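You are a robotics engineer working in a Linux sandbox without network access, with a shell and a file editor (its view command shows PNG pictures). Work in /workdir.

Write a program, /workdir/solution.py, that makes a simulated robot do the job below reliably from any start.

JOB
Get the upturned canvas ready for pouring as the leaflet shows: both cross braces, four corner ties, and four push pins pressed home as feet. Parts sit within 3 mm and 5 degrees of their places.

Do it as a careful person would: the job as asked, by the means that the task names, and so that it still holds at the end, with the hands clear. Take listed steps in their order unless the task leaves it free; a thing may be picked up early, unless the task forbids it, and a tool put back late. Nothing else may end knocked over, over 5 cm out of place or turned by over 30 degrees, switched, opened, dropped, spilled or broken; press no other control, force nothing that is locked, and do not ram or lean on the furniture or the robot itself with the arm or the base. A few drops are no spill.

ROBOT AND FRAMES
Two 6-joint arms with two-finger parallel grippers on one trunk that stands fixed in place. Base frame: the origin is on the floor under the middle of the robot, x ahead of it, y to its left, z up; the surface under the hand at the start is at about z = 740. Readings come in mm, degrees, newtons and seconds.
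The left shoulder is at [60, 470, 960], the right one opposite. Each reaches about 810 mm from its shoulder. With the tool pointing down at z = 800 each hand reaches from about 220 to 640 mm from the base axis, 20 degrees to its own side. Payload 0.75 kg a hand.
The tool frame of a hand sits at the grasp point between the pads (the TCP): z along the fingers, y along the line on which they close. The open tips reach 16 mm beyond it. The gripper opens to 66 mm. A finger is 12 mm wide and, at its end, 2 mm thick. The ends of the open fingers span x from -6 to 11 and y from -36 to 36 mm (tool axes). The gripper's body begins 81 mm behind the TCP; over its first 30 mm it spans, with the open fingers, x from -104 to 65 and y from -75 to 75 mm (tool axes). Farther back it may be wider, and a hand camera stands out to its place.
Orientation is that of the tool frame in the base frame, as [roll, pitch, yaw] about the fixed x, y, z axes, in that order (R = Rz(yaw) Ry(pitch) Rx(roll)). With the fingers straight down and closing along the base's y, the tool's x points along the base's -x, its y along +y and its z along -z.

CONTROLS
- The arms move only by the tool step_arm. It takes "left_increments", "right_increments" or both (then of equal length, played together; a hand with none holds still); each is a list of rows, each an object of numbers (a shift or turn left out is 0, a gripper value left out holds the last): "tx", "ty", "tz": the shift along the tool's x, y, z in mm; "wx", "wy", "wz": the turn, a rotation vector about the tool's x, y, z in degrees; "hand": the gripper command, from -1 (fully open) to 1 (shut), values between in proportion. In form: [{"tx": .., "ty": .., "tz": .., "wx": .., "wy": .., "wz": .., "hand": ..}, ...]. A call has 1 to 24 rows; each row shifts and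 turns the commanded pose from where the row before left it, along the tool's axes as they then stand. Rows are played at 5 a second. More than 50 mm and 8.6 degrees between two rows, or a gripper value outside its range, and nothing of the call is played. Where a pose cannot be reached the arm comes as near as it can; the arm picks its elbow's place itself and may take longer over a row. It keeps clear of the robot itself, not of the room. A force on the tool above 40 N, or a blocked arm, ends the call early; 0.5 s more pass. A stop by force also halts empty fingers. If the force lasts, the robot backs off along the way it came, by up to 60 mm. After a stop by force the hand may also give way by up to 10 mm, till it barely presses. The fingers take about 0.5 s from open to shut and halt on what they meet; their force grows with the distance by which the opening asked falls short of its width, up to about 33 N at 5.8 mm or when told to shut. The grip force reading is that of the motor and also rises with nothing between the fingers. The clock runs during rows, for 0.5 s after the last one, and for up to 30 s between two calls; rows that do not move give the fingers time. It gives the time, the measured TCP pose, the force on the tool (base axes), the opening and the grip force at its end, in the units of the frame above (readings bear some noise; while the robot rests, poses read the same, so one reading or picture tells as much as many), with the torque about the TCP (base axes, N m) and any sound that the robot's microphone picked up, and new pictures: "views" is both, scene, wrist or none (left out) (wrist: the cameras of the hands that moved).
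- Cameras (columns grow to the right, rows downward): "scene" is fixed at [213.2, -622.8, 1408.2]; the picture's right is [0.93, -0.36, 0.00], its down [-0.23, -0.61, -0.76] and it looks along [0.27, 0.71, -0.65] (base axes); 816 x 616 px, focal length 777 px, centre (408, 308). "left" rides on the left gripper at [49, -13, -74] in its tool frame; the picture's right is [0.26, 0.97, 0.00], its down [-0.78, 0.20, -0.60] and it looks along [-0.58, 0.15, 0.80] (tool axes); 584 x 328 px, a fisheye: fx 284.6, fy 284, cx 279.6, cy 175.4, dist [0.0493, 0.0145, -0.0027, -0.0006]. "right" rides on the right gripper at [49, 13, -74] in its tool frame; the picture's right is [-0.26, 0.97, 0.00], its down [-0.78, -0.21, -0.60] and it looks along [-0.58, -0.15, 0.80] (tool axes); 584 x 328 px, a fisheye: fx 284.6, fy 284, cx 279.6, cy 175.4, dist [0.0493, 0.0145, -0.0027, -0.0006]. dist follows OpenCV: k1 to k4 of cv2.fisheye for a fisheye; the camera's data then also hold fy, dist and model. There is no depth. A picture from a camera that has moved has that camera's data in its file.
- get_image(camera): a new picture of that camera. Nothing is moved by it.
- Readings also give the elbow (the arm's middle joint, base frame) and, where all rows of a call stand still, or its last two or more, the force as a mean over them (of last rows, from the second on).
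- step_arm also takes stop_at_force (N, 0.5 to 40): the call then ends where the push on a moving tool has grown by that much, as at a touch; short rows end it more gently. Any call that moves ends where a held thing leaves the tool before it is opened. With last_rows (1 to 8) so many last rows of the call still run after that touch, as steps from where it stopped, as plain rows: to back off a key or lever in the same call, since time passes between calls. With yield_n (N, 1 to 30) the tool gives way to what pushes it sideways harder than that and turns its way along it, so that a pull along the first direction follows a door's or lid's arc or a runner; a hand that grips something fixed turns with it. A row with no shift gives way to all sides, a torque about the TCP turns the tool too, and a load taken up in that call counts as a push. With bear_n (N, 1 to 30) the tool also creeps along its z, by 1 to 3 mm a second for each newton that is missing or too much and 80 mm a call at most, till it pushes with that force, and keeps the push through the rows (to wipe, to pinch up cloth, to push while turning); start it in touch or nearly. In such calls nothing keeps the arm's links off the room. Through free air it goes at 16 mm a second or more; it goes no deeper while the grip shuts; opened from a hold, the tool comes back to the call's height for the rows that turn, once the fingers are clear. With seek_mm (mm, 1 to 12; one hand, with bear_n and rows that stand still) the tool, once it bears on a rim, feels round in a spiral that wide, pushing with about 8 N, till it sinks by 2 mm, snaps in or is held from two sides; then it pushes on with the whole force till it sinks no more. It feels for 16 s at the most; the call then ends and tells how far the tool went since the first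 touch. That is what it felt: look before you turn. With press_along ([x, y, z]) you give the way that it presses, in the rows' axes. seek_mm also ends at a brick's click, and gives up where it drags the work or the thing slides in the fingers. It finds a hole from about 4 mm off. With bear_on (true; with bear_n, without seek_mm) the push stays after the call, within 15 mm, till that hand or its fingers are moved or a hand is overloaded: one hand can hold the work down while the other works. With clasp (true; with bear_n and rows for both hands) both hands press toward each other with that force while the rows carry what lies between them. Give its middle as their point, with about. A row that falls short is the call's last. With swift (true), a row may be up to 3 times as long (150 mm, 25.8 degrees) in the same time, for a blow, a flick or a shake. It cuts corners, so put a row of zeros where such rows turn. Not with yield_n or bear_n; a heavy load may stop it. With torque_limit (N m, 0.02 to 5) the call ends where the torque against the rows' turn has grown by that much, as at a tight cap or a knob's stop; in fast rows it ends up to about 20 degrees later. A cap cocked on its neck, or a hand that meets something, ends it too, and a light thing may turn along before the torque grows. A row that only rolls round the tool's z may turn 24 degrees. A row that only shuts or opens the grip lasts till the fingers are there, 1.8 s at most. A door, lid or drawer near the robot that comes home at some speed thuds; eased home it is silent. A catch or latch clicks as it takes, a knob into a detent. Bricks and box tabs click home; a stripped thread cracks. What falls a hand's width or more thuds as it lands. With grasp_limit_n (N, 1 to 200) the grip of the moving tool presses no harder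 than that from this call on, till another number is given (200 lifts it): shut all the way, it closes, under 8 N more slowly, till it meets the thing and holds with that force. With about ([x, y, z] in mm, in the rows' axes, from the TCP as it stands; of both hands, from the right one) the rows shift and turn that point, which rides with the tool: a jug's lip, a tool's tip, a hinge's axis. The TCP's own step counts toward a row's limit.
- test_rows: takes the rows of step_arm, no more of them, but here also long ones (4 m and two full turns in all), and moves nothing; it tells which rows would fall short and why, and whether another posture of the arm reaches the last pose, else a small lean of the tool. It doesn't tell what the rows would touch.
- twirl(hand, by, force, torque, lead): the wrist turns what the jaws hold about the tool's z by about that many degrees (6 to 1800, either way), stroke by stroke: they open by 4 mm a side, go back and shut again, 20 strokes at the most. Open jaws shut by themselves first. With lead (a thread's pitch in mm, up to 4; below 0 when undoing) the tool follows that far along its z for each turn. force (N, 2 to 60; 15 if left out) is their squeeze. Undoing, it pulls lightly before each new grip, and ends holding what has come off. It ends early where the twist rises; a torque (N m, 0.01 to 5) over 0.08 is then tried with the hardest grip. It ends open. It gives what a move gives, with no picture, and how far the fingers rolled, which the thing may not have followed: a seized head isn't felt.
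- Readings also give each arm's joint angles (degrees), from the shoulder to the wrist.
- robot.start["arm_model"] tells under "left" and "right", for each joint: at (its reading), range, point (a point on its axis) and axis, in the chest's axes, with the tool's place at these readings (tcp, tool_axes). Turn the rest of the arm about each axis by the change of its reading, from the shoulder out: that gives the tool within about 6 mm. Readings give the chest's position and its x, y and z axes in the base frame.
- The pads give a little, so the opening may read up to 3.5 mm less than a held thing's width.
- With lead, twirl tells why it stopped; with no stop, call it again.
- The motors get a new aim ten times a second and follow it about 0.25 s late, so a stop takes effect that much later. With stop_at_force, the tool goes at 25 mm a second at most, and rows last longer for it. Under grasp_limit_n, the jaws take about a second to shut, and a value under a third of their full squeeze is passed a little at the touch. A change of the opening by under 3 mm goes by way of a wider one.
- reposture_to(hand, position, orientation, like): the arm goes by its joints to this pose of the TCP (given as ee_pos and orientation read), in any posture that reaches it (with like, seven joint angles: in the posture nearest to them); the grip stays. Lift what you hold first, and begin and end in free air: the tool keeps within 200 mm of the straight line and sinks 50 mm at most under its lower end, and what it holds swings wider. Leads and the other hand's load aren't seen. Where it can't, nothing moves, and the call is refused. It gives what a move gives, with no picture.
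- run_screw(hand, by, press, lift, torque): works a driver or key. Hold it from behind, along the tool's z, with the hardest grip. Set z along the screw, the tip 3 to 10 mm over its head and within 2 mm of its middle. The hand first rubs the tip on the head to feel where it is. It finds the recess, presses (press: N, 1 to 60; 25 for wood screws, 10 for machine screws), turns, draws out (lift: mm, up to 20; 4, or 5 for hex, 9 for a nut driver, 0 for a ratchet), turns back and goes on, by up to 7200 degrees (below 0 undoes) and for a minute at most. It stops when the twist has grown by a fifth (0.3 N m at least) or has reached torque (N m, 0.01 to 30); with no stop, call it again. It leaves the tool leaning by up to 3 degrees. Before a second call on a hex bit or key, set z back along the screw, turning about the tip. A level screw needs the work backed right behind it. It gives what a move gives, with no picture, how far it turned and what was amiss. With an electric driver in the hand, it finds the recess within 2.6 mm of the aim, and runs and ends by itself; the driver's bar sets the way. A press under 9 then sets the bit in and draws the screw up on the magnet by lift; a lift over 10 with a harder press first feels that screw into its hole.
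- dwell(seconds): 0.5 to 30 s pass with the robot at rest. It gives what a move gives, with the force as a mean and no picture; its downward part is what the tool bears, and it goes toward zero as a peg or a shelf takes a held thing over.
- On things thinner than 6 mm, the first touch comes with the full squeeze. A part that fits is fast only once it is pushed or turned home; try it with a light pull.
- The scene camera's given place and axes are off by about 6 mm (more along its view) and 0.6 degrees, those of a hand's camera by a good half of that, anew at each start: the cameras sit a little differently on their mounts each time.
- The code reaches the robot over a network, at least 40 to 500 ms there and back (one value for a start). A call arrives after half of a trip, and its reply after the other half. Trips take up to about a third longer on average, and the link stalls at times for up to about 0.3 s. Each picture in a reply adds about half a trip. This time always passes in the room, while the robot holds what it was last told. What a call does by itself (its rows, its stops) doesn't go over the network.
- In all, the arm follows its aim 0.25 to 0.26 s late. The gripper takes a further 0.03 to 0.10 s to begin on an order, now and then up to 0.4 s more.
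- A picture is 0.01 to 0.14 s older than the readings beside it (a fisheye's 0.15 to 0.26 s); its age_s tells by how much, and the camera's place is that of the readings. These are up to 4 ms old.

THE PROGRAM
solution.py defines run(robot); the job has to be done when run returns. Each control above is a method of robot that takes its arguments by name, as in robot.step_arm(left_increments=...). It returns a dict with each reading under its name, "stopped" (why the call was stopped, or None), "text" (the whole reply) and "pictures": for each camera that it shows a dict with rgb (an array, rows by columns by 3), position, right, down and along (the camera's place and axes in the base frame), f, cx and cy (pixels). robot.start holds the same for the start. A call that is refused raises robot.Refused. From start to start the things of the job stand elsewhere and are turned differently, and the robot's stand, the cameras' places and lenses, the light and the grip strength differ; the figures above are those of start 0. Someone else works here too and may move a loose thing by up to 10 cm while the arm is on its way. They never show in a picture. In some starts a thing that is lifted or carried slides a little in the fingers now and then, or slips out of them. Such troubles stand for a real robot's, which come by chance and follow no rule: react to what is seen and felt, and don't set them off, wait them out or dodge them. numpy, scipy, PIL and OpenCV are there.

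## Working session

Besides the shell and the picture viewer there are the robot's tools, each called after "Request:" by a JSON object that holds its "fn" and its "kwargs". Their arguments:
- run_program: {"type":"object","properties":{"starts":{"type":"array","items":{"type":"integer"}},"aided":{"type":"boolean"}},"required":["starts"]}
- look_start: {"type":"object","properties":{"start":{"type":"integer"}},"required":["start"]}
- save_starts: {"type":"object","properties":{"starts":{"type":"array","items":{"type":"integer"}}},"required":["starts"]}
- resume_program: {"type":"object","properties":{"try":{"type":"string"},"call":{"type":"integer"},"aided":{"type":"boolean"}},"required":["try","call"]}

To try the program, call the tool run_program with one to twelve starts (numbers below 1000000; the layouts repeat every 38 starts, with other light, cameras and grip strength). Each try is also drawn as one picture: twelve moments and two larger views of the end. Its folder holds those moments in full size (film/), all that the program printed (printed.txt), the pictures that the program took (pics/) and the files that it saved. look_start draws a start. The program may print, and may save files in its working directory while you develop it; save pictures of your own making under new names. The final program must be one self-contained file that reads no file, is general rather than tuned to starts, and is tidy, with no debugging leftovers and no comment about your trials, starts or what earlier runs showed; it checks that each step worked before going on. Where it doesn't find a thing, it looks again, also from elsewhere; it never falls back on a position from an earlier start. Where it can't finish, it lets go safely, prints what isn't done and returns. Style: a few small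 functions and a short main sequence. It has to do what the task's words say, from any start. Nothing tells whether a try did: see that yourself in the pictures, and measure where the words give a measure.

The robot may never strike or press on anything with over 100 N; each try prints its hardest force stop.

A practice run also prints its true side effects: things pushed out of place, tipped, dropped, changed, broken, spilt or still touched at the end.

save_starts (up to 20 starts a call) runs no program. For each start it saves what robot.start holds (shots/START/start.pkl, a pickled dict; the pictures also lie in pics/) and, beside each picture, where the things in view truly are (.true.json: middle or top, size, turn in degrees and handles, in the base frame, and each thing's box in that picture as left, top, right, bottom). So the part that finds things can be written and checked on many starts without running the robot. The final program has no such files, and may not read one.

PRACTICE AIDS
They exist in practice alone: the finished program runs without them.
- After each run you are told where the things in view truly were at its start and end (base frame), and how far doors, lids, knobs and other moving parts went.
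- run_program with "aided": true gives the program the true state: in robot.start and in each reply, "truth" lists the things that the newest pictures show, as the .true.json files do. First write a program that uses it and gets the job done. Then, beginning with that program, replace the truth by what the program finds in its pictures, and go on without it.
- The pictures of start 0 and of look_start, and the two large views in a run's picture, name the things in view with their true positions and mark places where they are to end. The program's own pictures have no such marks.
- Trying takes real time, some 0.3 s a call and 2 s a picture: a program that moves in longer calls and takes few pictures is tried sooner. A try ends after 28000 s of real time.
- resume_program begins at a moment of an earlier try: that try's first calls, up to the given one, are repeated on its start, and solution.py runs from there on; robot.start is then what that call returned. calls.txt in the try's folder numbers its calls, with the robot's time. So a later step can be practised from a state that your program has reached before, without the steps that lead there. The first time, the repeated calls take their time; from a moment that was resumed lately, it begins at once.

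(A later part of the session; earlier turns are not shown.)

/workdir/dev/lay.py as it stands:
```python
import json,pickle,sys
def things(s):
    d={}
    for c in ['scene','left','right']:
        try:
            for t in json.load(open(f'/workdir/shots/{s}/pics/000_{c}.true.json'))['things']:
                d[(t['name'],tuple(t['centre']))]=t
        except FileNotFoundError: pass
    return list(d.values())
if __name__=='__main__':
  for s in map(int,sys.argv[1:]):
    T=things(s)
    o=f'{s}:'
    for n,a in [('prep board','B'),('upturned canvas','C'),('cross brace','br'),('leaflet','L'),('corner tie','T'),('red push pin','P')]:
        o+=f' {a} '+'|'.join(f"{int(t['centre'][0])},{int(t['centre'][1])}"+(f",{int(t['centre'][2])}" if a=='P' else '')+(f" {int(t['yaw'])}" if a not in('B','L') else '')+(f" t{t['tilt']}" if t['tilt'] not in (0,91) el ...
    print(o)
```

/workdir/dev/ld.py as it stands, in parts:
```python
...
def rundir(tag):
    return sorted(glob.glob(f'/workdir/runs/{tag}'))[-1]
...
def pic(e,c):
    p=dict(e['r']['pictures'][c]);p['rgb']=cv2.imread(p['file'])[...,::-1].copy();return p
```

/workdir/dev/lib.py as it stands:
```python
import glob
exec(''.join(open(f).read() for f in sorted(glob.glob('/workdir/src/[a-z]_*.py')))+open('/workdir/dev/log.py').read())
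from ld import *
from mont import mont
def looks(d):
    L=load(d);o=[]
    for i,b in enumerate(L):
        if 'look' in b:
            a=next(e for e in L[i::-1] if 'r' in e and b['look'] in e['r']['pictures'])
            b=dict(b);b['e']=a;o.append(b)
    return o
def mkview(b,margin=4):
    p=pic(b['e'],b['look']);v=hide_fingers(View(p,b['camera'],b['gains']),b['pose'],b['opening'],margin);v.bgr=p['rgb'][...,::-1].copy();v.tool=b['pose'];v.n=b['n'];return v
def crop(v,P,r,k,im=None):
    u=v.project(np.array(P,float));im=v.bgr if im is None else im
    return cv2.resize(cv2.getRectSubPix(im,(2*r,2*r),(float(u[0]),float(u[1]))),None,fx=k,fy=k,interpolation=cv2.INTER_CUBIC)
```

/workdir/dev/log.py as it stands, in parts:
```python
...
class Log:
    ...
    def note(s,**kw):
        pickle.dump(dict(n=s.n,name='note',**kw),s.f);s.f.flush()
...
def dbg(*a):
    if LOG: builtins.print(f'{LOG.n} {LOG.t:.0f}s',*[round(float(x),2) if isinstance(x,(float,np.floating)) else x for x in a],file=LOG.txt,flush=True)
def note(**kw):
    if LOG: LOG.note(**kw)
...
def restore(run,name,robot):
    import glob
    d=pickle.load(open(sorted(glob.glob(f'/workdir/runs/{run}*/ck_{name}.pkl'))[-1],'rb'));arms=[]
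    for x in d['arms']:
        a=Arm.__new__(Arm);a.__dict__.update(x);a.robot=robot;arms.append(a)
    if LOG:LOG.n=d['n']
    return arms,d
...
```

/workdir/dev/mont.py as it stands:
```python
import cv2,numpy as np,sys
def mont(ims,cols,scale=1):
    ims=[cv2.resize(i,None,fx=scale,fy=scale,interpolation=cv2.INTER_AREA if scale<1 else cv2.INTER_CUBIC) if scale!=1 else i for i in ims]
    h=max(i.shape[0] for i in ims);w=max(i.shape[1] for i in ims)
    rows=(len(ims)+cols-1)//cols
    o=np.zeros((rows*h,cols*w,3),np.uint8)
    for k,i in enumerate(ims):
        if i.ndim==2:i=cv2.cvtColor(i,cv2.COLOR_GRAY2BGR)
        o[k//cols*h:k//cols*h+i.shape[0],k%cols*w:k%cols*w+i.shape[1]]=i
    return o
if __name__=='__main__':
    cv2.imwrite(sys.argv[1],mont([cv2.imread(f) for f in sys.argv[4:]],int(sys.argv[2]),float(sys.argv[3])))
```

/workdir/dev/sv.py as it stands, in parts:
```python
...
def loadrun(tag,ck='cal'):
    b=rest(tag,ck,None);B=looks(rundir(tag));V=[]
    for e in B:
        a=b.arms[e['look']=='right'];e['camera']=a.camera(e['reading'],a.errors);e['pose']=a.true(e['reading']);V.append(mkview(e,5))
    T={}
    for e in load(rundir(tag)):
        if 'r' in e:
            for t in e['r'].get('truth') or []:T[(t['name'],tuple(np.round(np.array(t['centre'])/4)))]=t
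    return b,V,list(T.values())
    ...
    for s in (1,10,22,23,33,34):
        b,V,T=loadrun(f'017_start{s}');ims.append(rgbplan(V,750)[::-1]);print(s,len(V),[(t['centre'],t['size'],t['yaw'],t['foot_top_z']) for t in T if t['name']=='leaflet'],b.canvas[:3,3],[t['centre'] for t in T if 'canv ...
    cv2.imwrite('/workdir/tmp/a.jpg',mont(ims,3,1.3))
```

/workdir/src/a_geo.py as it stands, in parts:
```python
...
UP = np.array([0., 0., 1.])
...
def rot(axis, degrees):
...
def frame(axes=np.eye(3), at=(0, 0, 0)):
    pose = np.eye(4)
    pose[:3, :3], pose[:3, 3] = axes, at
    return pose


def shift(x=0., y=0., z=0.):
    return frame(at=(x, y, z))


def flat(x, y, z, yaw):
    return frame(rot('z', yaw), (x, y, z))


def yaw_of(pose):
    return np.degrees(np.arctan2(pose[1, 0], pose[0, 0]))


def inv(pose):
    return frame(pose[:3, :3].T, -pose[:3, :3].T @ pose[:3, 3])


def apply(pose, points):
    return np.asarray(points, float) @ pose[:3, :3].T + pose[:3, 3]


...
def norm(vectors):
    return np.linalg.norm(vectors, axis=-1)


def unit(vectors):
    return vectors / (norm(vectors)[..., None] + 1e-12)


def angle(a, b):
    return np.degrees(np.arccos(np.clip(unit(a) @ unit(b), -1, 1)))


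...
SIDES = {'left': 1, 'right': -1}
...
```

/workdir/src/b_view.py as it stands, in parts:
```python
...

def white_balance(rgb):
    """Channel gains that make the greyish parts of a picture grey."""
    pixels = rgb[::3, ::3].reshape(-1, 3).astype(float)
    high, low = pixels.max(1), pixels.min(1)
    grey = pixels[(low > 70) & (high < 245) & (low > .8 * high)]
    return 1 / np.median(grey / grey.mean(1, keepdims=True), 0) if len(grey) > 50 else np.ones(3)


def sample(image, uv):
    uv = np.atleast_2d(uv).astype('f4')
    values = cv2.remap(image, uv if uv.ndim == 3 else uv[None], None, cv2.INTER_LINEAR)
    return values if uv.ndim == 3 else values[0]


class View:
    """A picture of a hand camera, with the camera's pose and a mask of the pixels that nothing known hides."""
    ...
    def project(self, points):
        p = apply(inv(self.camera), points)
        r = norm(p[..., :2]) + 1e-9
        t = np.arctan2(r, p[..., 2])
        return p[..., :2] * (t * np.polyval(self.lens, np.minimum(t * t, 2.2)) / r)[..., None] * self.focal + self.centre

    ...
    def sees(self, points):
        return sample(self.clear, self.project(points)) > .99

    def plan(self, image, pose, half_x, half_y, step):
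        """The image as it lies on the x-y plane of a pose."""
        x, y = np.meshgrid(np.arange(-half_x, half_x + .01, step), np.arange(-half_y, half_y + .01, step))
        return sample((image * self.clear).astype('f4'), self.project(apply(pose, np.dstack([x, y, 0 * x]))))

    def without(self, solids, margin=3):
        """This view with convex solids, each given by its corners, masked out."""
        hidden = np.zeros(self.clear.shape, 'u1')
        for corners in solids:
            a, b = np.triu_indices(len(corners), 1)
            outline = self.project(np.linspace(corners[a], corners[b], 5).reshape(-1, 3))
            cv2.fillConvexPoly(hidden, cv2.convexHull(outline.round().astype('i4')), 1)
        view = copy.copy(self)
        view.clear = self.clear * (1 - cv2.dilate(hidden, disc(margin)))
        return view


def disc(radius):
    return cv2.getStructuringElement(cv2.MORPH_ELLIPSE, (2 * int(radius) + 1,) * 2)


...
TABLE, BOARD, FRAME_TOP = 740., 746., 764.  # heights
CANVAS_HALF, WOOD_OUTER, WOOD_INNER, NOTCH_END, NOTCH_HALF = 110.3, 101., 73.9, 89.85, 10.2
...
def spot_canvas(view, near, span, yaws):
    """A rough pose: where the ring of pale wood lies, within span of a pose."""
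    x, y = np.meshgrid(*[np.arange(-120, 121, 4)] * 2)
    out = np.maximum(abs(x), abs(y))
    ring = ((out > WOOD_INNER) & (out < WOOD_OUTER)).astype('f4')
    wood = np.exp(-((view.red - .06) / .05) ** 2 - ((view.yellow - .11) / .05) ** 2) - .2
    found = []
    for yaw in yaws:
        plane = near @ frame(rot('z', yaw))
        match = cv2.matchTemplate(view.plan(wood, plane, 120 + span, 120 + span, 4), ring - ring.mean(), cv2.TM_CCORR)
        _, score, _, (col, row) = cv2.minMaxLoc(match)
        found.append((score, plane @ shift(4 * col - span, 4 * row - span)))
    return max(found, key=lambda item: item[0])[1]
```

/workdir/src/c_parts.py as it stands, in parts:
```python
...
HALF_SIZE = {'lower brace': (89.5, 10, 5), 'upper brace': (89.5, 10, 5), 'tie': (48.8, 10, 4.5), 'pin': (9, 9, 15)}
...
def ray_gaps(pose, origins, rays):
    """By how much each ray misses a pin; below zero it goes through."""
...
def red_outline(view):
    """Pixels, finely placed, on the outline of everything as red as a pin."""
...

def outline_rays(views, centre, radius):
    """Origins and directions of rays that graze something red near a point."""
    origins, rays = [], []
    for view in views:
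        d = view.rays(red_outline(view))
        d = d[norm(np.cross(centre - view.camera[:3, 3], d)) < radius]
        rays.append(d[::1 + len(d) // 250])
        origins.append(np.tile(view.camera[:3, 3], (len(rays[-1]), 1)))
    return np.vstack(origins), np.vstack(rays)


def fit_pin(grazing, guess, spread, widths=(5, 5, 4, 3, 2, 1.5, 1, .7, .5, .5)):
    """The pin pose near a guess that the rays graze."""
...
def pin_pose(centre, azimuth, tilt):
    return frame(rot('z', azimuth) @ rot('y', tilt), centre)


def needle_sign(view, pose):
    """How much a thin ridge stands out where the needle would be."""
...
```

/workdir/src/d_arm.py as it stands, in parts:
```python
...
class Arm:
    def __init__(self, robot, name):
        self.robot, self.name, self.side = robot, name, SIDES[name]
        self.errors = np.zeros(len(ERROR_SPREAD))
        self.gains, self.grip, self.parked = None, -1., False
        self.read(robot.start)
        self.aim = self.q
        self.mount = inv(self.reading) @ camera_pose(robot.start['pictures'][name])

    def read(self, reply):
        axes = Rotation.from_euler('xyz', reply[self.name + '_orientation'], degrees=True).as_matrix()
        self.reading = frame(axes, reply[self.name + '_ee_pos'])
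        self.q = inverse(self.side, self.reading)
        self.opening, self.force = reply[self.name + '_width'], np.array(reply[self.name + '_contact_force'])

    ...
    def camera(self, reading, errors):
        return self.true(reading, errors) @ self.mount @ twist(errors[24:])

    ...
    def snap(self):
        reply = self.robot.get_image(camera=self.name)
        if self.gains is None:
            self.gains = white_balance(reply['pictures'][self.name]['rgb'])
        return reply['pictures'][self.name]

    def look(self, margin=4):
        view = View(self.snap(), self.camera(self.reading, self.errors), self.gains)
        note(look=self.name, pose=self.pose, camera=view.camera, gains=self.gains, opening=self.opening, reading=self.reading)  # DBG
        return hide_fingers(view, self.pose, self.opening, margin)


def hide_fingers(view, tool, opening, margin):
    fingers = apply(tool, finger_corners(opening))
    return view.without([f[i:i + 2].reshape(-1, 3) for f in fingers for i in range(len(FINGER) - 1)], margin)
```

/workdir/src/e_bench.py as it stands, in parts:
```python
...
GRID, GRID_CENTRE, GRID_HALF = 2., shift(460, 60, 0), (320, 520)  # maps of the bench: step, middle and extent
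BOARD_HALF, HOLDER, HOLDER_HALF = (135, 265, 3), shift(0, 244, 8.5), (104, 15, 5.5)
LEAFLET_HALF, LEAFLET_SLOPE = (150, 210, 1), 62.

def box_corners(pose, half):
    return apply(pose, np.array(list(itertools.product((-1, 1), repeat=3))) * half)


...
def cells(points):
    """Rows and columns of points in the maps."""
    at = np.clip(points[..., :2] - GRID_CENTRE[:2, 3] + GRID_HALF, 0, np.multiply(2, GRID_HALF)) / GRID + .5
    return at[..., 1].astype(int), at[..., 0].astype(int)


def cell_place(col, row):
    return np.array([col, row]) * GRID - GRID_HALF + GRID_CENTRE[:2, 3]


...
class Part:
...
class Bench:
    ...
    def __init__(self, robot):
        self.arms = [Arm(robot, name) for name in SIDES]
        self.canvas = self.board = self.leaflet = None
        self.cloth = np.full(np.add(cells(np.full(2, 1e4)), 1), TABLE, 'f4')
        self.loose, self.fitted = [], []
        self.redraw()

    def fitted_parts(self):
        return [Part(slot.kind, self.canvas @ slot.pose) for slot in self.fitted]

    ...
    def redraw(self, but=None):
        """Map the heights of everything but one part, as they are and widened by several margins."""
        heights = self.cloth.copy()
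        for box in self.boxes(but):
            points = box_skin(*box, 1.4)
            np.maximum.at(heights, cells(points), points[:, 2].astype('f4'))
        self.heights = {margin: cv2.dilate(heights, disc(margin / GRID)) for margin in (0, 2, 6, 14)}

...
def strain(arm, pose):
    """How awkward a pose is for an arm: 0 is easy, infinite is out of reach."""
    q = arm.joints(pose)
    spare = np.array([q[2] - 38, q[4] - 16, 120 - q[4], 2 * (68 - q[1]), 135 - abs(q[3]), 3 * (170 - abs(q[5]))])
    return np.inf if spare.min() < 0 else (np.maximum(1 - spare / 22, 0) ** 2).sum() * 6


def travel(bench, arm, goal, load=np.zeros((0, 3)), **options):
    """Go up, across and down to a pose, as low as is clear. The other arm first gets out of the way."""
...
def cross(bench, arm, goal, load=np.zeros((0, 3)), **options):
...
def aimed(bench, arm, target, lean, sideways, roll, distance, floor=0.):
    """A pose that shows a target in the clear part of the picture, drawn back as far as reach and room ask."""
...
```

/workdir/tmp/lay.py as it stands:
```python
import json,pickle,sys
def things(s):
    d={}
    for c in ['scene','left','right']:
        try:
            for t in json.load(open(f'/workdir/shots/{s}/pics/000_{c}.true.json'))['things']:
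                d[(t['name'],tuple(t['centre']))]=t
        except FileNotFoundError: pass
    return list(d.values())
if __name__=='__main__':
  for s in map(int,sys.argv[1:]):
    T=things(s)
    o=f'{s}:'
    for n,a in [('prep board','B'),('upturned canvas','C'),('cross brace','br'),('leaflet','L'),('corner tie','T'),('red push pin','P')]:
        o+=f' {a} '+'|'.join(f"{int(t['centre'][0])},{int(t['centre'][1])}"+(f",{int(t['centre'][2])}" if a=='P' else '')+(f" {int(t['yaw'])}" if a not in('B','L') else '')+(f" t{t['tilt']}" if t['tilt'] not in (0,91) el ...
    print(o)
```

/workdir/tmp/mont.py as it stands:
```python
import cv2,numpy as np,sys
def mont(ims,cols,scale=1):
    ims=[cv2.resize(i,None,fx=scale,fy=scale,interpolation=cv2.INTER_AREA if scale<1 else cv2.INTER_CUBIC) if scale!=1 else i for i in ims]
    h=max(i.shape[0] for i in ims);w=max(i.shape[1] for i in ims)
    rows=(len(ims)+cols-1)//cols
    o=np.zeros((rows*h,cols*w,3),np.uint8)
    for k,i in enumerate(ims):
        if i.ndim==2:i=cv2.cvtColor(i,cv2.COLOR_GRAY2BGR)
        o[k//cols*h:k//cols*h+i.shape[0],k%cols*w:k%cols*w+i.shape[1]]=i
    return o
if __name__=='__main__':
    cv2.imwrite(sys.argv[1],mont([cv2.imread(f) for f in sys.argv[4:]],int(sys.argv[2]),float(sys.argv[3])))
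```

View /workdir/tmp/a.jpg

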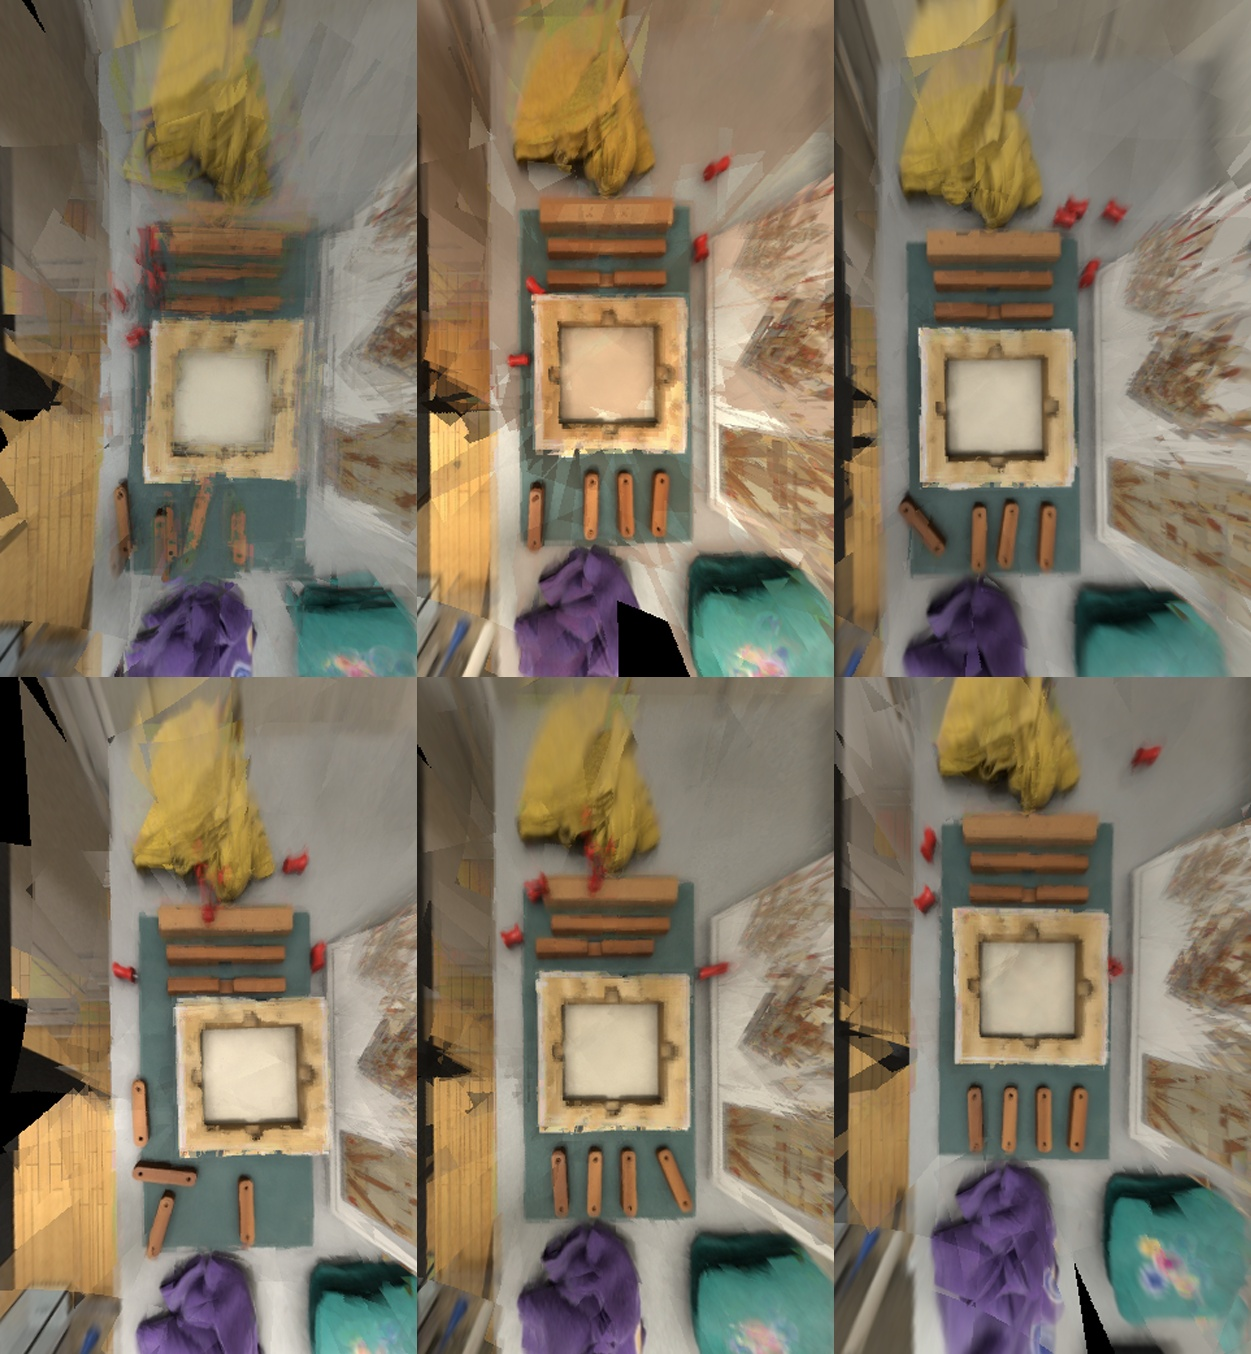

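```bash
cd /workdir/dev && sed -i "s#runs/{run}\*/ck_#runs/{run}/ck_#" log.py && cat > t1.py <<'EOF'
from sv import *
ims=[];im2=[]
for s in (1,10,22,23,33,34):
    b,V,T=loadrun(f'017_start{s}')
    c=[t for t in T if 'canvas' in t['name']][0];W=b.canvas@inv(flat(*c['centre'][:2],764,(c['yaw']+45)%90-45))
    g=lambda n:[np.array(t['centre']) for t in T if n in t['name']]
    B=g('board')[0]
    pts=dict(board=[B+[-110,170,-2],B+[110,170,-2],B+[120,-250,-2]],tie=[p+[0,0,5] for p in g('tie')],brace=[p+[40,0,5] for p in g('brace')],holder=[B+[50,244,9]],yel=g('yellow'),pur=g('purple'),pin=g('pin'),table=[B+[-160,-50,-8],B+[170,300,-8]])
    o=f'{s} '
    for k,P in pts.items():
        P=apply(W,P);x=[]
        for v in V[-9:]:
            ok=v.sees(P)&(unit(v.camera[:3,3]-P)[:,2]>.7);uv=v.project(P);x+=list(np.c_[sample(v.red,uv),sample(v.yellow,uv),sample(v.light,uv)][ok])
        if x:m=np.median(x,0);o+=f'{k} {m[0]:.2f} {m[1]:.2f} {m[2]:.0f}| '
    print(o.replace('0.','.'))
    L=g('leaflet')[0];best=[]
    for sl in range(52,72,3):
      for dx in range(-110,-80,3):
        P=W@frame(rot('y',-sl),[L[0]+dx,L[1],740])@shift(110)
        n=sum(v.plan(np.ones_like(v.clear),P,100,200,4) for v in V[::2])+1e-3;m=sum(v.plan(v.red+v.yellow>.1,P,100,200,4) for v in V[::2])/n
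        best.append(((m*(1-m)).mean()/m.mean(),sl,dx))
    best.sort();print(np.round(best[:3],3).tolist());_,sl,dx=best[0]
    def mosaic(P,hx,hy,st,V):
        n=sum(v.plan(np.ones_like(v.clear),P,hx,hy,st) for v in V)+1e-3
        return np.dstack([sum(v.plan(v.bgr[...,k],P,hx,hy,st) for v in V)/n for k in range(3)]).astype('u1').transpose(1,0,2)[::-1,::-1].copy()
    ims.append(mosaic(W@frame(rot('y',-sl),[L[0]+dx,L[1],740])@shift(150),170,230,1,V))
cv2.imwrite('/workdir/tmp/a.jpg',mont(ims,3,1))
EOF
time python3 t1.py; cd ..; python3 - <<'EOF'
import sys;sys.path.append('tmp')
from lay import *
import collections
o=[]
for s in range(38):
    T=things(s);g=lambda n:[t for t in T if n in t['name']]
    B=g('board')[0];C=g('canvas')[0];L=g('leaflet')
    o.append(f"{s}:B{int(B['centre'][0])},{int(B['centre'][1])},{int(B['yaw'])} C{int(C['centre'][0]-B['centre'][0])},{int(C['centre'][1]-B['centre'][1])},{int(C['yaw'])}"+(f" L{int(L[0]['centre'][0]-B['centre'][0])},{int(L[0]['centre'][1]-B['centre'][1])},{int(L[0]['yaw'])}" if L else ''))
print(' | '.join(o).replace(',-90',''))
EOF
```

```text
1 board -.07 -.00 271| tie .14 .09 298| brace .14 .09 303| holder .11 .10 326| pin .32 -.00 328| table -.00 -.01 430| 
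[[0.061, 61.0, -98.0], [0.061, 61.0, -101.0], [0.063, 58.0, -101.0]]
10 board -.05 .00 337| tie .22 .09 323| brace .14 .10 434| holder .11 .10 469| pin .40 .01 310| table .01 -.00 503| 
[[0.137, 61.0, -101.0], [0.137, 61.0, -98.0], [0.138, 64.0, -92.0]]
22 board -.06 -.01 253| tie .14 .09 355| brace .14 .09 287| holder .10 .10 333| yel .07 .19 323| pin .39 .01 251| table -.00 -.01 379| 
[[0.057, 61.0, -101.0], [0.06, 61.0, -98.0], [0.067, 64.0, -95.0]]
23 board -.06 -.00 339| tie .13 .08 381| brace .14 .09 385| holder .11 .10 423| yel .08 .20 389| pin .41 .02 293| table .00 -.00 497| 
[[0.057, 61.0, -98.0], [0.058, 58.0, -101.0], [0.069, 64.0, -92.0]]
33 board -.06 .00 268| tie .14 .10 316| brace .15 .10 319| holder .11 .10 371| pin .37 .02 305| table -.00 -.00 464| 
[[0.068, 61.0, -98.0], [0.069, 58.0, -101.0], [0.076, 55.0, -107.0]]
34 board -.06 .00 291| tie .15 .10 313| brace .15 .09 298| holder .11 .10 327| pin .36 .01 289| table .00 -.00 467| 
[[0.066, 61.0, -98.0], [0.067, 64.0, -95.0], [0.067, 58.0, -101.0]]
0:B435,2 C-23,-6,-1 L258,0 | 1:B485,-48 C0,0 | 2:B385,-48 C0,0 L258,0 | 3:B385,-48 C0,0 L265,-13 | 4:B435,2 C0,0 L249,9,-89 | 5:B435,2 C0,0 L258,0 | 6:B435,2 C-27,-2,88 L264,-28 | 7:B435,2 C0,0 | 8:B435,2 C0,0 L258,0 | 9:B435,2 C0,0 L261,-32,-89 | 10:B435,2 C0,0 L258,0 | 11:B435,2 C0,0 L258,0 | 12:B385,-48 C0,0 L261,15,-92 | 13:B385,-48 C0,0 L258,0 | 14:B435,2 C0,0 L258,0 | 15:B435,2 C-35,7,180 L258,0 | 16:B435,52 C0,0 L258,0 | 17:B485,-48 C0,0 L257,73,-91 | 18:B385,-48 C0,0 L257,45,-92 | 19:B435,2 C13,11,1 | 20:B485,-48 C0,0 L261,0,-89 | 21:B485,-48 C0,0 L254,-10,-91 | 22:B385,-48 C0,0 L258,0 | 23:B485,-48 C34,8,1 | 24:B485,-48 C-32,-7,-1 | 25:B485,-48 C0,0 | 26:B485,-48 C0,0 | 27:B485,-48 C17,-3,-82 | 28:B435,2 C0,0 L251,24 | 29:B385,-48 C0,0 L258,0 | 30:B435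,-48 C0,0 L260,14,-89 | 31:B435,2 C0,0 L259,-8 | 32:B435,2 C0,0 L258,0 | 33:B435,2 C0,0 L258,0 | 34:B435,102 C0,0 L263,-20,-91 | 35:B385,-48 C30,0,2 L262,-27,-89 | 36:B435,-48 C0,0 L258,0 | 37:B485,-48 C0,0
real	0m27.277s
user	0m27.968s
sys	0m0.489s
```

View /workdir/tmp/a.jpg

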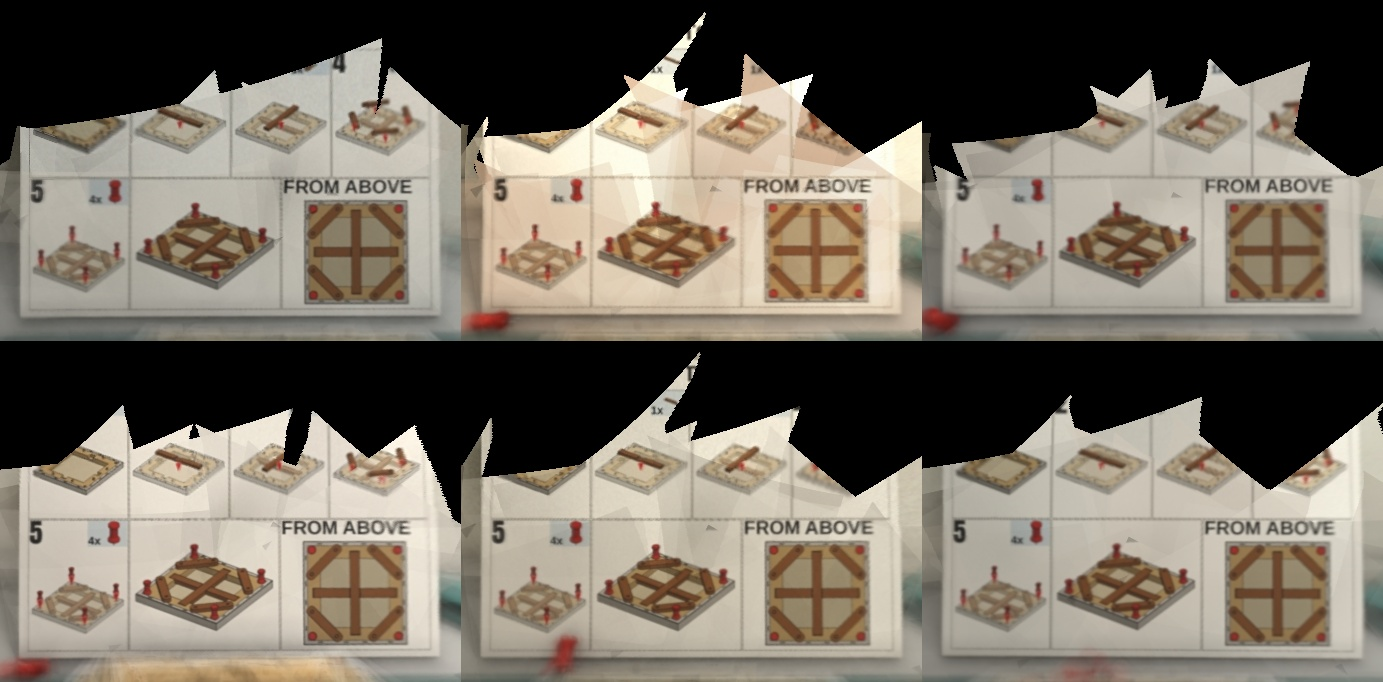

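```bash
cd /workdir/dev && cat > t2.py <<'EOF'
from sv import *
def wb(rgb):
    pixels = rgb[::3, ::3].reshape(-1, 3).astype(float)
    pixels=pixels[(pixels.min(1)>60)&(pixels.max(1)<240)];g=np.ones(3)
    for k in (.65,.8,.88):
        p=pixels*g;grey=p[p.min(1)>k*p.max(1)];g=g/np.median(grey/grey.mean(1,keepdims=True),0)
    return g
for s in (10,23,34):
    B=looks(rundir(f'017_start{s}'))
    for n in SIDES:
        E=[b for b in B if b['look']==n];print(s,n,E[0]['gains'],[wb(pic(b['e'],n)['rgb']) for b in E[::3]])
b,V,T=loadrun('017_start10')
cv2.imwrite('/workdir/tmp/a.jpg',mont([V[i].bgr for i in (0,8,9,17,-3,-1)],3,.7))
EOF
python3 t2.py | sed 's/array//g'
```

```text
10 left [0.95 0.98 1.08] [([0.93, 0.98, 1.1 ]), ([0.93, 0.97, 1.07]), ([0.92, 0.98, 1.1 ]), ([0.93, 0.98, 1.1 ])]
10 right [0.98 0.93 1.1 ] [([0.85, 1.  , 1.2 ]), ([0.81, 0.99, 1.27]), ([0.84, 1.  , 1.21]), ([0.85, 1.  , 1.2 ]), ([0.85, 1.  , 1.2 ])]
23 left [0.97 0.99 1.04] [([0.96, 0.98, 1.05]), ([0.95, 0.99, 1.06]), ([0.95, 0.99, 1.06]), ([0.97, 0.99, 1.02]), ([0.96, 0.99, 1.06])]
23 right [0.96 0.99 1.05] [([0.95, 0.99, 1.06]), ([0.9 , 0.98, 1.13]), ([0.94, 0.99, 1.06]), ([0.96, 0.99, 1.04]), ([0.95, 0.99, 1.06])]
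34 left [0.97 0.98 1.05] [([0.97, 0.98, 1.05]), ([0.93, 0.97, 1.11]), ([0.96, 0.98, 1.06]), ([0.97, 0.98, 1.05])]
34 right [0.96 0.99 1.05] [([0.96, 0.99, 1.05]), ([0.9 , 0.97, 1.14]), ([0.94, 0.98, 1.07]), ([0.96, 0.99, 1.05]), ([0.95, 0.99, 1.07])]
```

View /workdir/tmp/a.jpg

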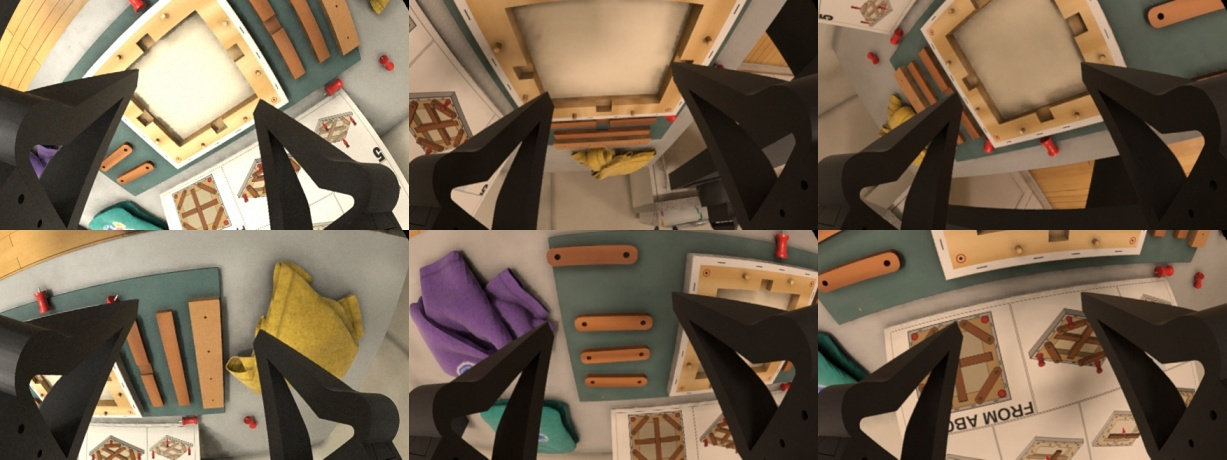

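```bash
cd /workdir && python3 - <<'EOF'
import re
def sub(f,a,b):
    s=open(f).read();assert s.count(a)==1,(f,a,s.count(a));open(f,'w').write(s.replace(a,b))
open('dev/ed.py','w').write('''def sub(f,a,b):
    import glob
    f=glob.glob('/workdir/src/'+f+'_*')[0] if len(f)==1 else f
    s=open(f).read();assert s.count(a)==1,(f,a,s.count(a));open(f,'w').write(s.replace(a,b))
def redef(f,name,new):
    import glob,re
    f=glob.glob('/workdir/src/'+f+'_*')[0];s=open(f).read()
    m=list(re.finditer(r'^( *)def '+name+r'\\(',s,re.M));assert len(m)==1,(name,len(m));m=m[0]
    L=s[m.start():].split('\\n');n=1
    while n<len(L) and (not L[n].strip() or L[n].startswith(m.group(1)+' ')):n+=1
    while not L[n-1].strip():n-=1
    if not new.strip():
        while n<len(L)-1 and not L[n].strip():n+=1
    open(f,'w').write(s[:m.start()]+(new.strip('\\n')+'\\n' if new.strip() else '')+'\\n'.join(L[n:]))
''')
import sys;sys.path.append('dev')
from ed import *
redef('b','white_balance','''
def white_balance(rgb):
    """Channel gains that make the greyish parts of a picture grey."""
    pixels, gains = rgb[::3, ::3].reshape(-1, 3), np.ones(3)
    pixels = pixels[(pixels.min(1) > 50) & (pixels.max(1) < 240)]
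    for evenness in (.65, .8, .88):
        grey = (pixels * gains)[(pixels * gains).min(1) > evenness * (pixels * gains).max(1)]
        if len(grey) > 50:
            gains /= np.median(grey / grey.mean(1, keepdims=True), 0)
    return gains
''')
sub('b','''        for corners in solids:
''','''        for corners in solids:
            if apply(inv(self.camera), corners)[:, 2].max() < 0:
                continue
''')
sub('b','''        x, y = np.meshgrid(np.arange(-half_x, half_x + .01, step), np.arange(-half_y, half_y + .01, step))
        return sample((image * self.clear).astype('f4'), self.project(apply(pose, np.dstack([x, y, 0 * x]))))
''','''        return sample((image * self.clear).astype('f4'), self.project(apply(pose, lattice(half, step))))
''')
sub('b','def plan(self, image, pose, half_x, half_y, step)','def plan(self, image, pose, half, step)')
sub('b','120 + span, 120 + span, 4)','[120 + span] * 2, 4)')
sub('b','''    x, y = np.meshgrid(*[np.arange(-120, 121, 4)] * 2)
    out = np.maximum(abs(x), abs(y))
''','''    out = abs(lattice((120, 120), 4)).max(2)
''')
sub('b','''def disc(radius):''','''def lattice(half, step):
    """Points of the x-y plane round the origin, by row (y) and column (x)."""
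    x, y = np.meshgrid(*[np.arange(-h, h + .01, step) for h in half])
    return np.dstack([x, y, 0 * x])


def disc(radius):''')
sub('d','self.gains, self.grip, self.parked = None, -1., False','self.grip, self.parked = -1., False\n        self.balances = [white_balance(robot.start[\'pictures\'][name][\'rgb\'])]')
redef('d','snap','')
redef('d','look','''
    def look(self, margin=4):
        picture = self.robot.get_image(camera=self.name)['pictures'][self.name]
        if len(self.balances) < 15:
            self.balances.append(white_balance(picture['rgb']))
        view = View(picture, self.camera(self.reading, self.errors), np.median(self.balances, 0))
        note(look=self.name, pose=self.pose, camera=view.camera, gains=np.median(self.balances, 0), opening=self.opening, reading=self.reading)  # DBG
        return hide_fingers(view, self.pose, self.opening, margin)
''')
sub('e','(150, 210, 1), 62.','(152, 210, 1), 61.')
EOF
cat > src/g_survey.py <<'EOF'
# ---------------------------------------------------------------- finding the things on the table

# Arm, spot in the board's frame, lean and roll of the tool.
SURVEY_VIEWS = [(1, (150, -40), 20, 30), (1, (80, -210), 10, 70), (1, (-70, -210), 0, 30), (1, (-140, -60), 0, -60),
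                (0, (-140, 60), 0, 60), (0, (-110, 240), 0, -20), (0, (20, 220), 10, -70), (0, (150, 290), 15, 60),
                (0, (150, 110), 20, -30), (0, (0, 60), 10, 0)]
FIGURE, FIGURE_HALF = shift(69, -127), (52, 52)  # the leaflet's brown view from above, from the middle of its foot


def board_green(view):
    return (view.red < -.03) & (view.red > -.13) & (abs(view.yellow) < .05)


def bar_brown(view):
    return (view.red > .1) & (view.red < .24) & (view.yellow > .04) & (view.yellow < view.red + .01)


def cloth_dye(view):
    return (view.light > 120) & ((view.yellow > np.maximum(.15, 1.9 * view.red)) | (view.yellow < -.1) | (view.red < -.18))


def fuse(views, layer, points):
    """The mean of a layer over the views, at points in rows and columns. Near and steep views count most."""
    total, weights = 0, 1e-7
    for view in views:
        toward = view.camera[:3, 3] - points
        seen = sample(np.dstack([layer(view) * view.clear, view.clear]), view.project(points))
        weight = (toward[..., 2] / norm(toward)) ** 6 / norm(toward)
        total, weights = total + seen[..., 0] * weight, weights + seen[..., 1] * weight
    return (total / weights).astype('f4')


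def bench_map(views, layer, height):
    return fuse(views, layer, apply(shift(z=height) @ GRID_CENTRE, lattice(GRID_HALF, GRID)))


def match_rectangle(image, half, yaws):
    """Score, cell and yaw of the best place for a filled rectangle with an empty border; 1 is a perfect match."""
    found = []
    for yaw in yaws:
        beyond = (abs(lattice([int(norm(half[:2]) / GRID + 4) * GRID] * 2, GRID) @ rot('z', yaw))[..., :2] - half[:2]).max(2)
        inside, border = beyond < 0, (beyond > 2) & (beyond < 9)
        kernel = inside / inside.sum() - .8 * border / border.sum()
        _, score, _, cell = cv2.minMaxLoc(cv2.filter2D(image, -1, kernel, borderType=cv2.BORDER_CONSTANT))
        found.append((score, cell, yaw))
    return max(found)


def erase(image, box):
    rows, cols = cells(box_corners(*box))
    cv2.fillConvexPoly(image, cv2.convexHull(np.c_[cols, rows].astype('i4')), 0)


def find_fixtures(bench, views):
    """Place the board and the leaflet. Gives whether both are known now."""
    green = bench_map(views, board_green, BOARD) - 1
    erase(green, (bench.canvas, (CANVAS_HALF, CANVAS_HALF, 1)))
    score, cell, yaw = match_rectangle(green + 1, BOARD_HALF, np.arange(-10, 10.1, .5))
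    dbg('board', score, cell_place(*cell), yaw)
    if score > .45:
        bench.board = flat(*cell_place(*cell), BOARD - BOARD_HALF[2], yaw)
    if bench.board is None:
        return False
    strip, found = lattice((66, 260), GRID), []
    for ahead in range(130, 290, 3):
        foot = bench.board @ frame(rot('y', -LEAFLET_SLOPE), (ahead, 0, -BOARD_HALF[2]))
        brown = fuse(views[::2], lambda view: (view.red > .04) & (view.yellow > .04), apply(foot @ FIGURE, strip))
        score, (col, row), _ = match_rectangle(brown, FIGURE_HALF, [0])
        found.append((score - .02 * abs(strip[row, col, 0]), foot @ shift(LEAFLET_HALF[0], strip[row, col, 1])))
    score, pose = max(found, key=lambda item: item[0])
    dbg('leaflet', score, apply(pose, (-LEAFLET_HALF[0], 0, 0)))
    if score > .4:
        bench.leaflet = pose
    return bench.leaflet is not None


def map_cloth(views):
    heights = np.arange(TABLE + 6, TABLE + 70, 10)
    filled = [cv2.morphologyEx(bench_map(views, cloth_dye, z), cv2.MORPH_OPEN, disc(3)) > .7 for z in heights]
    return np.max([np.where(there, z + 5, TABLE) for there, z in zip(filled, heights)], 0).astype('f4')


def best_views(views, point, count):
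    def merit(view):
        toward = view.camera[:3, 3] - point
        return view.sees(point + lattice((15, 15), 15).reshape(-1, 3)).mean() ** 2 * toward[2] / norm(toward) ** 2

    return sorted(views, key=merit, reverse=True)[:count]


def lap_faces_up(views, pose):
    """Whether the top of a brace is cut across on both sides of its middle."""
    points = apply(pose @ shift(z=HALF_SIZE['upper brace'][2]), lattice((45, 6), 1))
    steps = []
    for view in best_views(views, pose[:3, 3], 4):
        light = np.log(sample(view.light, view.project(points)).mean(0) + 1)
        step = abs(light[3:] - light[:-3])
        steps.append(step[29:59].max() - np.percentile(np.r_[step[:26], step[62:]], 70))
    dbg('lap', np.array(steps))
    return np.median(steps) > .1


def find_bars(bench, views):
    brown, bars = bench_map(views, bar_brown, BOARD + 7), []
    for box in [(bench.board @ HOLDER, np.add(HOLDER_HALF, 2))] + [part.box(4) for part in bench.fitted_parts()]:
        erase(brown, box)
    for kind in ('upper brace', 'tie'):
        while True:
            score, cell, yaw = match_rectangle(brown, HALF_SIZE[kind], range(0, 180, 3))
            dbg('bar', kind, score, cell_place(*cell), yaw)
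            if score < (.5 if kind == 'tie' else .68):
                break
            bar = Part(kind, flat(*cell_place(*cell), BOARD + HALF_SIZE[kind][2], yaw))
            if kind != 'tie' and lap_faces_up(views, bar.pose):
                bar.kind = 'lower brace'
            erase(brown, bar.box(2))
            bars.append(bar)
    return bars


def solve_pin(views, centre, others):
    """The best pin pose round a point, whichever way it lies."""
    grazing = outline_rays(views, centre, 26, others)
    guesses = [pin_pose(centre, 0, 0)] + [pin_pose(centre, azimuth, 90) for azimuth in range(0, 180, 30)]
    best = max((fit_pin(grazing, guess, [8] * 3 + [30] * 3) for guess in guesses), key=lambda fit: fit.matched)
    ways = [fit_pin(grazing, best.pose @ frame(rot('x', turn)), [8] * 3 + [30] * 3, (1, .7, .5, .5)) for turn in (0, 180)]
    needles = [sum(needle_sign(view, fit.pose) for view in views) for fit in ways]
    dbg('pin', ways[0].pose[:3, 3], ways[0].pose[:3, 2], np.array([f.matched for f in ways]), ways[0].share, np.array(needles))
    return ways[np.argmax(needles)], abs(needles[0] - needles[1])


def find_pins(bench, views):
    heights = np.array([749, 756, 765, 774])
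    red = np.array([cv2.GaussianBlur(bench_map(views, red_mask, z), (0, 0), 2) for z in heights])
    pins, known = [], [part for part in bench.fitted_parts() if part.kind == 'pin']
    for _ in range(8):
        for layer, pin in itertools.product(red, known + pins):
            erase(layer, pin.box(4))
        level, row, col = np.unravel_index(red.argmax(), red.shape)
        dbg('red', red.max(), cell_place(col, row), heights[level])
        if red.max() < .35 or len(known + pins) == 4:
            break
        centre = np.r_[cell_place(col, row), heights[level]]
        fit, _ = solve_pin(best_views(views, centre, 5), centre, [pin.pose for pin in known + pins])
        red[:, max(row - 3, 0):row + 4, max(col - 3, 0):col + 4] = 0
        if fit.matched > 40:
            pins.append(Part('pin', fit.pose))
    return pins


def unhidden(bench, view):
    """A view with the leaflet masked out, whose pictures look like parts."""
    tiles = lattice((114, 175), 70 + np.array(0)).reshape(-1, 3)
    return view.without([box_corners(bench.leaflet @ shift(*tile), (38, 35, 1)) for tile in tiles], 0)


def survey(bench, views=()):
    """Look over the whole bench, each time from other angles, and note what lies where."""
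    views, variant = list(views), bench.surveys % 3
    bench.surveys += 1
    for index, spot, lean, roll in SURVEY_VIEWS:
        arm = bench.arms[index]
        pose = aimed(bench, arm, apply(bench.board, (*spot, 8)), lean, (0, 12, -12)[variant], roll + (0, 35, -35)[variant], 220)
        if strain(arm, pose) < np.inf:
            travel(bench, arm, pose, rest=1)
            views.append(arm.look())
    find_fixtures(bench, views)
    views = [unhidden(bench, view) for view in views]
    bench.cloth = map_cloth(views[-len(SURVEY_VIEWS):])
    bench.loose = find_bars(bench, views) + find_pins(bench, views)
    bench.redraw()


EOF
python3 - <<'EOF'
import sys;sys.path.append('/workdir/dev')
from ed import *
sub('g',"lattice((114, 175), 70 + np.array(0))","lattice((105, 175), 70)")
sub('g',"(38, 35, 1)","(40, 35, 1)")
redef('c','outline_rays','''
def outline_rays(views, centre, radius, others=()):
    """Origins and directions of rays that graze something red near a point, other than the pins at known poses."""
    origins, rays = [], []
    for view in views:
        d = view.rays(red_outline(view))
        d = d[norm(np.cross(centre - view.camera[:3, 3], d)) < radius]
        rays.append(d[::1 + len(d) // 250])
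        origins.append(np.tile(view.camera[:3, 3], (len(rays[-1]), 1)))
    origins, rays = np.vstack(origins), np.vstack(rays)
    for pose in others:
        free = ray_gaps(pose, origins, rays) > 1 if len(rays) else []
        origins, rays = origins[free], rays[free]
    return origins, rays
''')
sub('e',"self.loose, self.fitted = [], []","self.loose, self.fitted, self.surveys = [], [], 0")
EOF
cd dev && python3 - <<'EOF'
from ed import *
sub('sv.py',"        a=b.arms[e['look']=='right'];","        e['gains']=G[e['look']];a=b.arms[e['look']=='right'];")
sub('sv.py',"    for e in B:\n","    G={n:np.median([white_balance(pic(e['e'],n)['rgb']) for e in B if e['look']==n],0) for n in SIDES}\n    for e in B:\n")
EOF
cat > t3.py <<'EOF'
from sv import *
import lib,time
if len(sys.argv)>2:lib.dbg=lambda *a:print('  ',*[round(float(x),2) if isinstance(x,(float,np.floating)) else x for x in a])
for s in sys.argv[1].split(','):
    b,V,T=loadrun(f'017_start{s}');t0=time.time()
    c=[t for t in T if 'canvas' in t['name']][0];W=inv(b.canvas@inv(flat(*c['centre'][:2],764,(c['yaw']+45)%90-45)))
    find_fixtures(b,V[:-9]);t1=time.time()
    V=[unhidden(b,v) for v in V];b.cloth=map_cloth(V[-9:]);t2=time.time();b.loose=find_bars(b,V);t3=time.time();b.loose+=find_pins(b,V)
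    print(s,'times',np.diff([t0,t1,t2,t3,time.time()]))
    def err(n,p):
        p=apply(W,p);t=min([t for t in T if n in t['name']],key=lambda t:norm(p-t['centre']));return (p-t['centre']).round(1),t['yaw'],t['tilt']
    print('board',err('board',b.board[:3,3]),'leaf',err('leaflet',apply(b.leaflet,(-152,0,0))+[99,0,133]))
    for p in b.loose:
        if p.kind=='pin':z=(W@p.pose)[:3,2];print('pin',*err('pin',apply(p.pose,(0,0,-4.5))),'az',np.degrees(np.arctan2(z[1],z[0])).round(),'tilt',angle(z,UP).round())
        else:print(p.kind,*err(p.kind.split()[-1],p.pose[:3,3]),yaw_of(W@p.pose).round(),end=' | ')
    b.redraw();cv2.imwrite(f'/workdir/tmp/h{s}.png',cv2.applyColorMap(np.clip((b.heights[0]-738)*3.5,0,255).astype('u1')[::-1],cv2.COLORMAP_TURBO))
EOF
python3 t3.py 1,22 v | sed 's/  */ /g'
```

```text
 board 0.7 [488. -48.] 0.0
 leaflet 0.54 [645. 4. 740.]
 bar upper brace 0.99 [488. 146.] 0
 lap [ 0.01 0.01 0.01 -0.08]
 bar upper brace 0.98 [488. 98.] 0
 lap [0.39 0.44 0.28 0.48]
 bar upper brace 0.5 [ 516. -248.] 93
 bar tie 0.91 [ 516. -244.] 93
 bar tie 0.89 [ 456. -220.] 81
 bar tie 0.87 [ 412. -244.] 93
 bar tie 0.86 [ 352. -224.] 96
 bar tie 0.03 [ 400. -108.] 90
 red 0.93 [368. 146.] 749
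 pin [366.47 153.29 750.24] [-0.19 0.91 0.38] [88.24 94.74] 0.26 [0. 0.63]
 red 0.93 [378. 102.] 756
 pin [377.75 107.81 754.8 ] [-0.17 0.99 0.02] [185.23 191.81] 0.56 [0 0]
 red 0.91 [330. 92.] 749
 pin [324.33 100.19 748.43] [-0.55 0.83 -0.07] [187.1 165.4] 0.58 [0.24 0.01]
 red 0.9 [348. 40.] 749
 pin [355.4 42.78 752.44] [0.94 0.3 0.15] [264.24 269.47] 0.57 [0.31 0.14]
 red 0.69 [368. 126.] 774
1 times [3.33 1.94 5.99 3.56]
board (array([-1.4, -0.3, -5. ]), -90.0, 0) leaf (array([-2.1, 1.5, 0. ]), -90.0, 0)
upper brace [-0.5 -0.4 0. ] -180.0 180 -0.0 | lower brace [-0.7 -0.4 0. ] -180.0 0 -0.0 | tie [-0.2 1.5 0.5] -89.0 0 93.0 | tie [0.9 0.8 0.5] 81.0 0 81.0 | tie [-0.2 2. 0.5] -87.0 0 93.0 | tie [0.8 1.3 1.5] -81.0 18 96.0 | pin [ 0.2 -2.9 -3.1] -176.0 91 az -79.0 tilt 112.0
pin [ 0.8 -8.5 -0.3] -173.0 91 az 99.0 tilt 89.0
pin [ 0.1 -0.2 -0.3] 31.0 91 az 123.0 tilt 94.0
pin [ 0.2 -0.3 -0.2] -57.0 80 az 18.0 tilt 81.0
 board 0.69 [386. -46.] 0.5
 leaflet 0.54 [542.98 -42.63 740. ]
 bar upper brace 0.98 [384. 100.] 0
 lap [0.55 0.32 0.4 0.32]
 bar upper brace 0.97 [382. 148.] 0
 lap [0. 0. 0.01 0.01]
 bar upper brace 0.52 [ 464. -252.] 87
 bar tie 0.95 [ 464. -242.] 90
 bar tie 0.91 [ 362. -242.] 90
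 bar tie 0.91 [ 404. -238.] 81
 bar tie 0.89 [ 274. -226.] 129
 bar tie 0.04 [330. 126.] 0
 red 0.98 [500. 248.] 749
 pin [494.54 246.39 749.15] [-0.96 0.28 -0.05] [172.57 175.38] 0.31 [0.52 0.03]
 red 0.97 [506. 260.] 749
 pin [511.17 262.46 747.4 ] [ 0.99 -0.12 -0.02] [151.04 135.98] 0.53 [0.33 0.02]
 red 0.95 [536. 168.] 749
 pin [534.65 162.51 746.89] [ 0.41 0.91 -0.03] [152.47 138.19] 0.58 [0.11 0. ]
 red 0.93 [576. 254.] 749
 pin [572.24 256.78 748.16] [-0.79 0.61 -0.08] [185.46 188.18] 0.57 [0.07 0. ]
 red 0.83 [514. 146.] 774
22 times [2.8 2.07 6.2 3.64]
board (array([ 0.3, -0.1, -5. ]), -90.0, 0) leaf (array([-1.7, 0.9, 0. ]), -90.0, 0)
lower brace [-0.3 -0. 0. ] 180.0 0 -1.0 | upper brace [-1.9 -0. 0. ] 180.0 180 -1.0 | tie [-1.5 1.2 0.5] -94.0 0 89.0 | tie [0.5 2.2 0.5] -92.0 0 89.0 | tie [-1.5 0.8 0.5] 81.0 0 80.0 | tie [-1.3 2. 0.5] 129.0 0 128.0 | pin [-0.1 -1. 0.4] -106.0 91 az 163.0 tilt 93.0
pin [-0.1 -0.2 -1.5] -99.0 91 az -7.0 tilt 91.0
pin [ 1. 1. -2.] 158.0 91 az 65.0 tilt 92.0
pin [-0.1 -0.8 -0.5] 52.0 91 az 142.0 tilt 94.0
```

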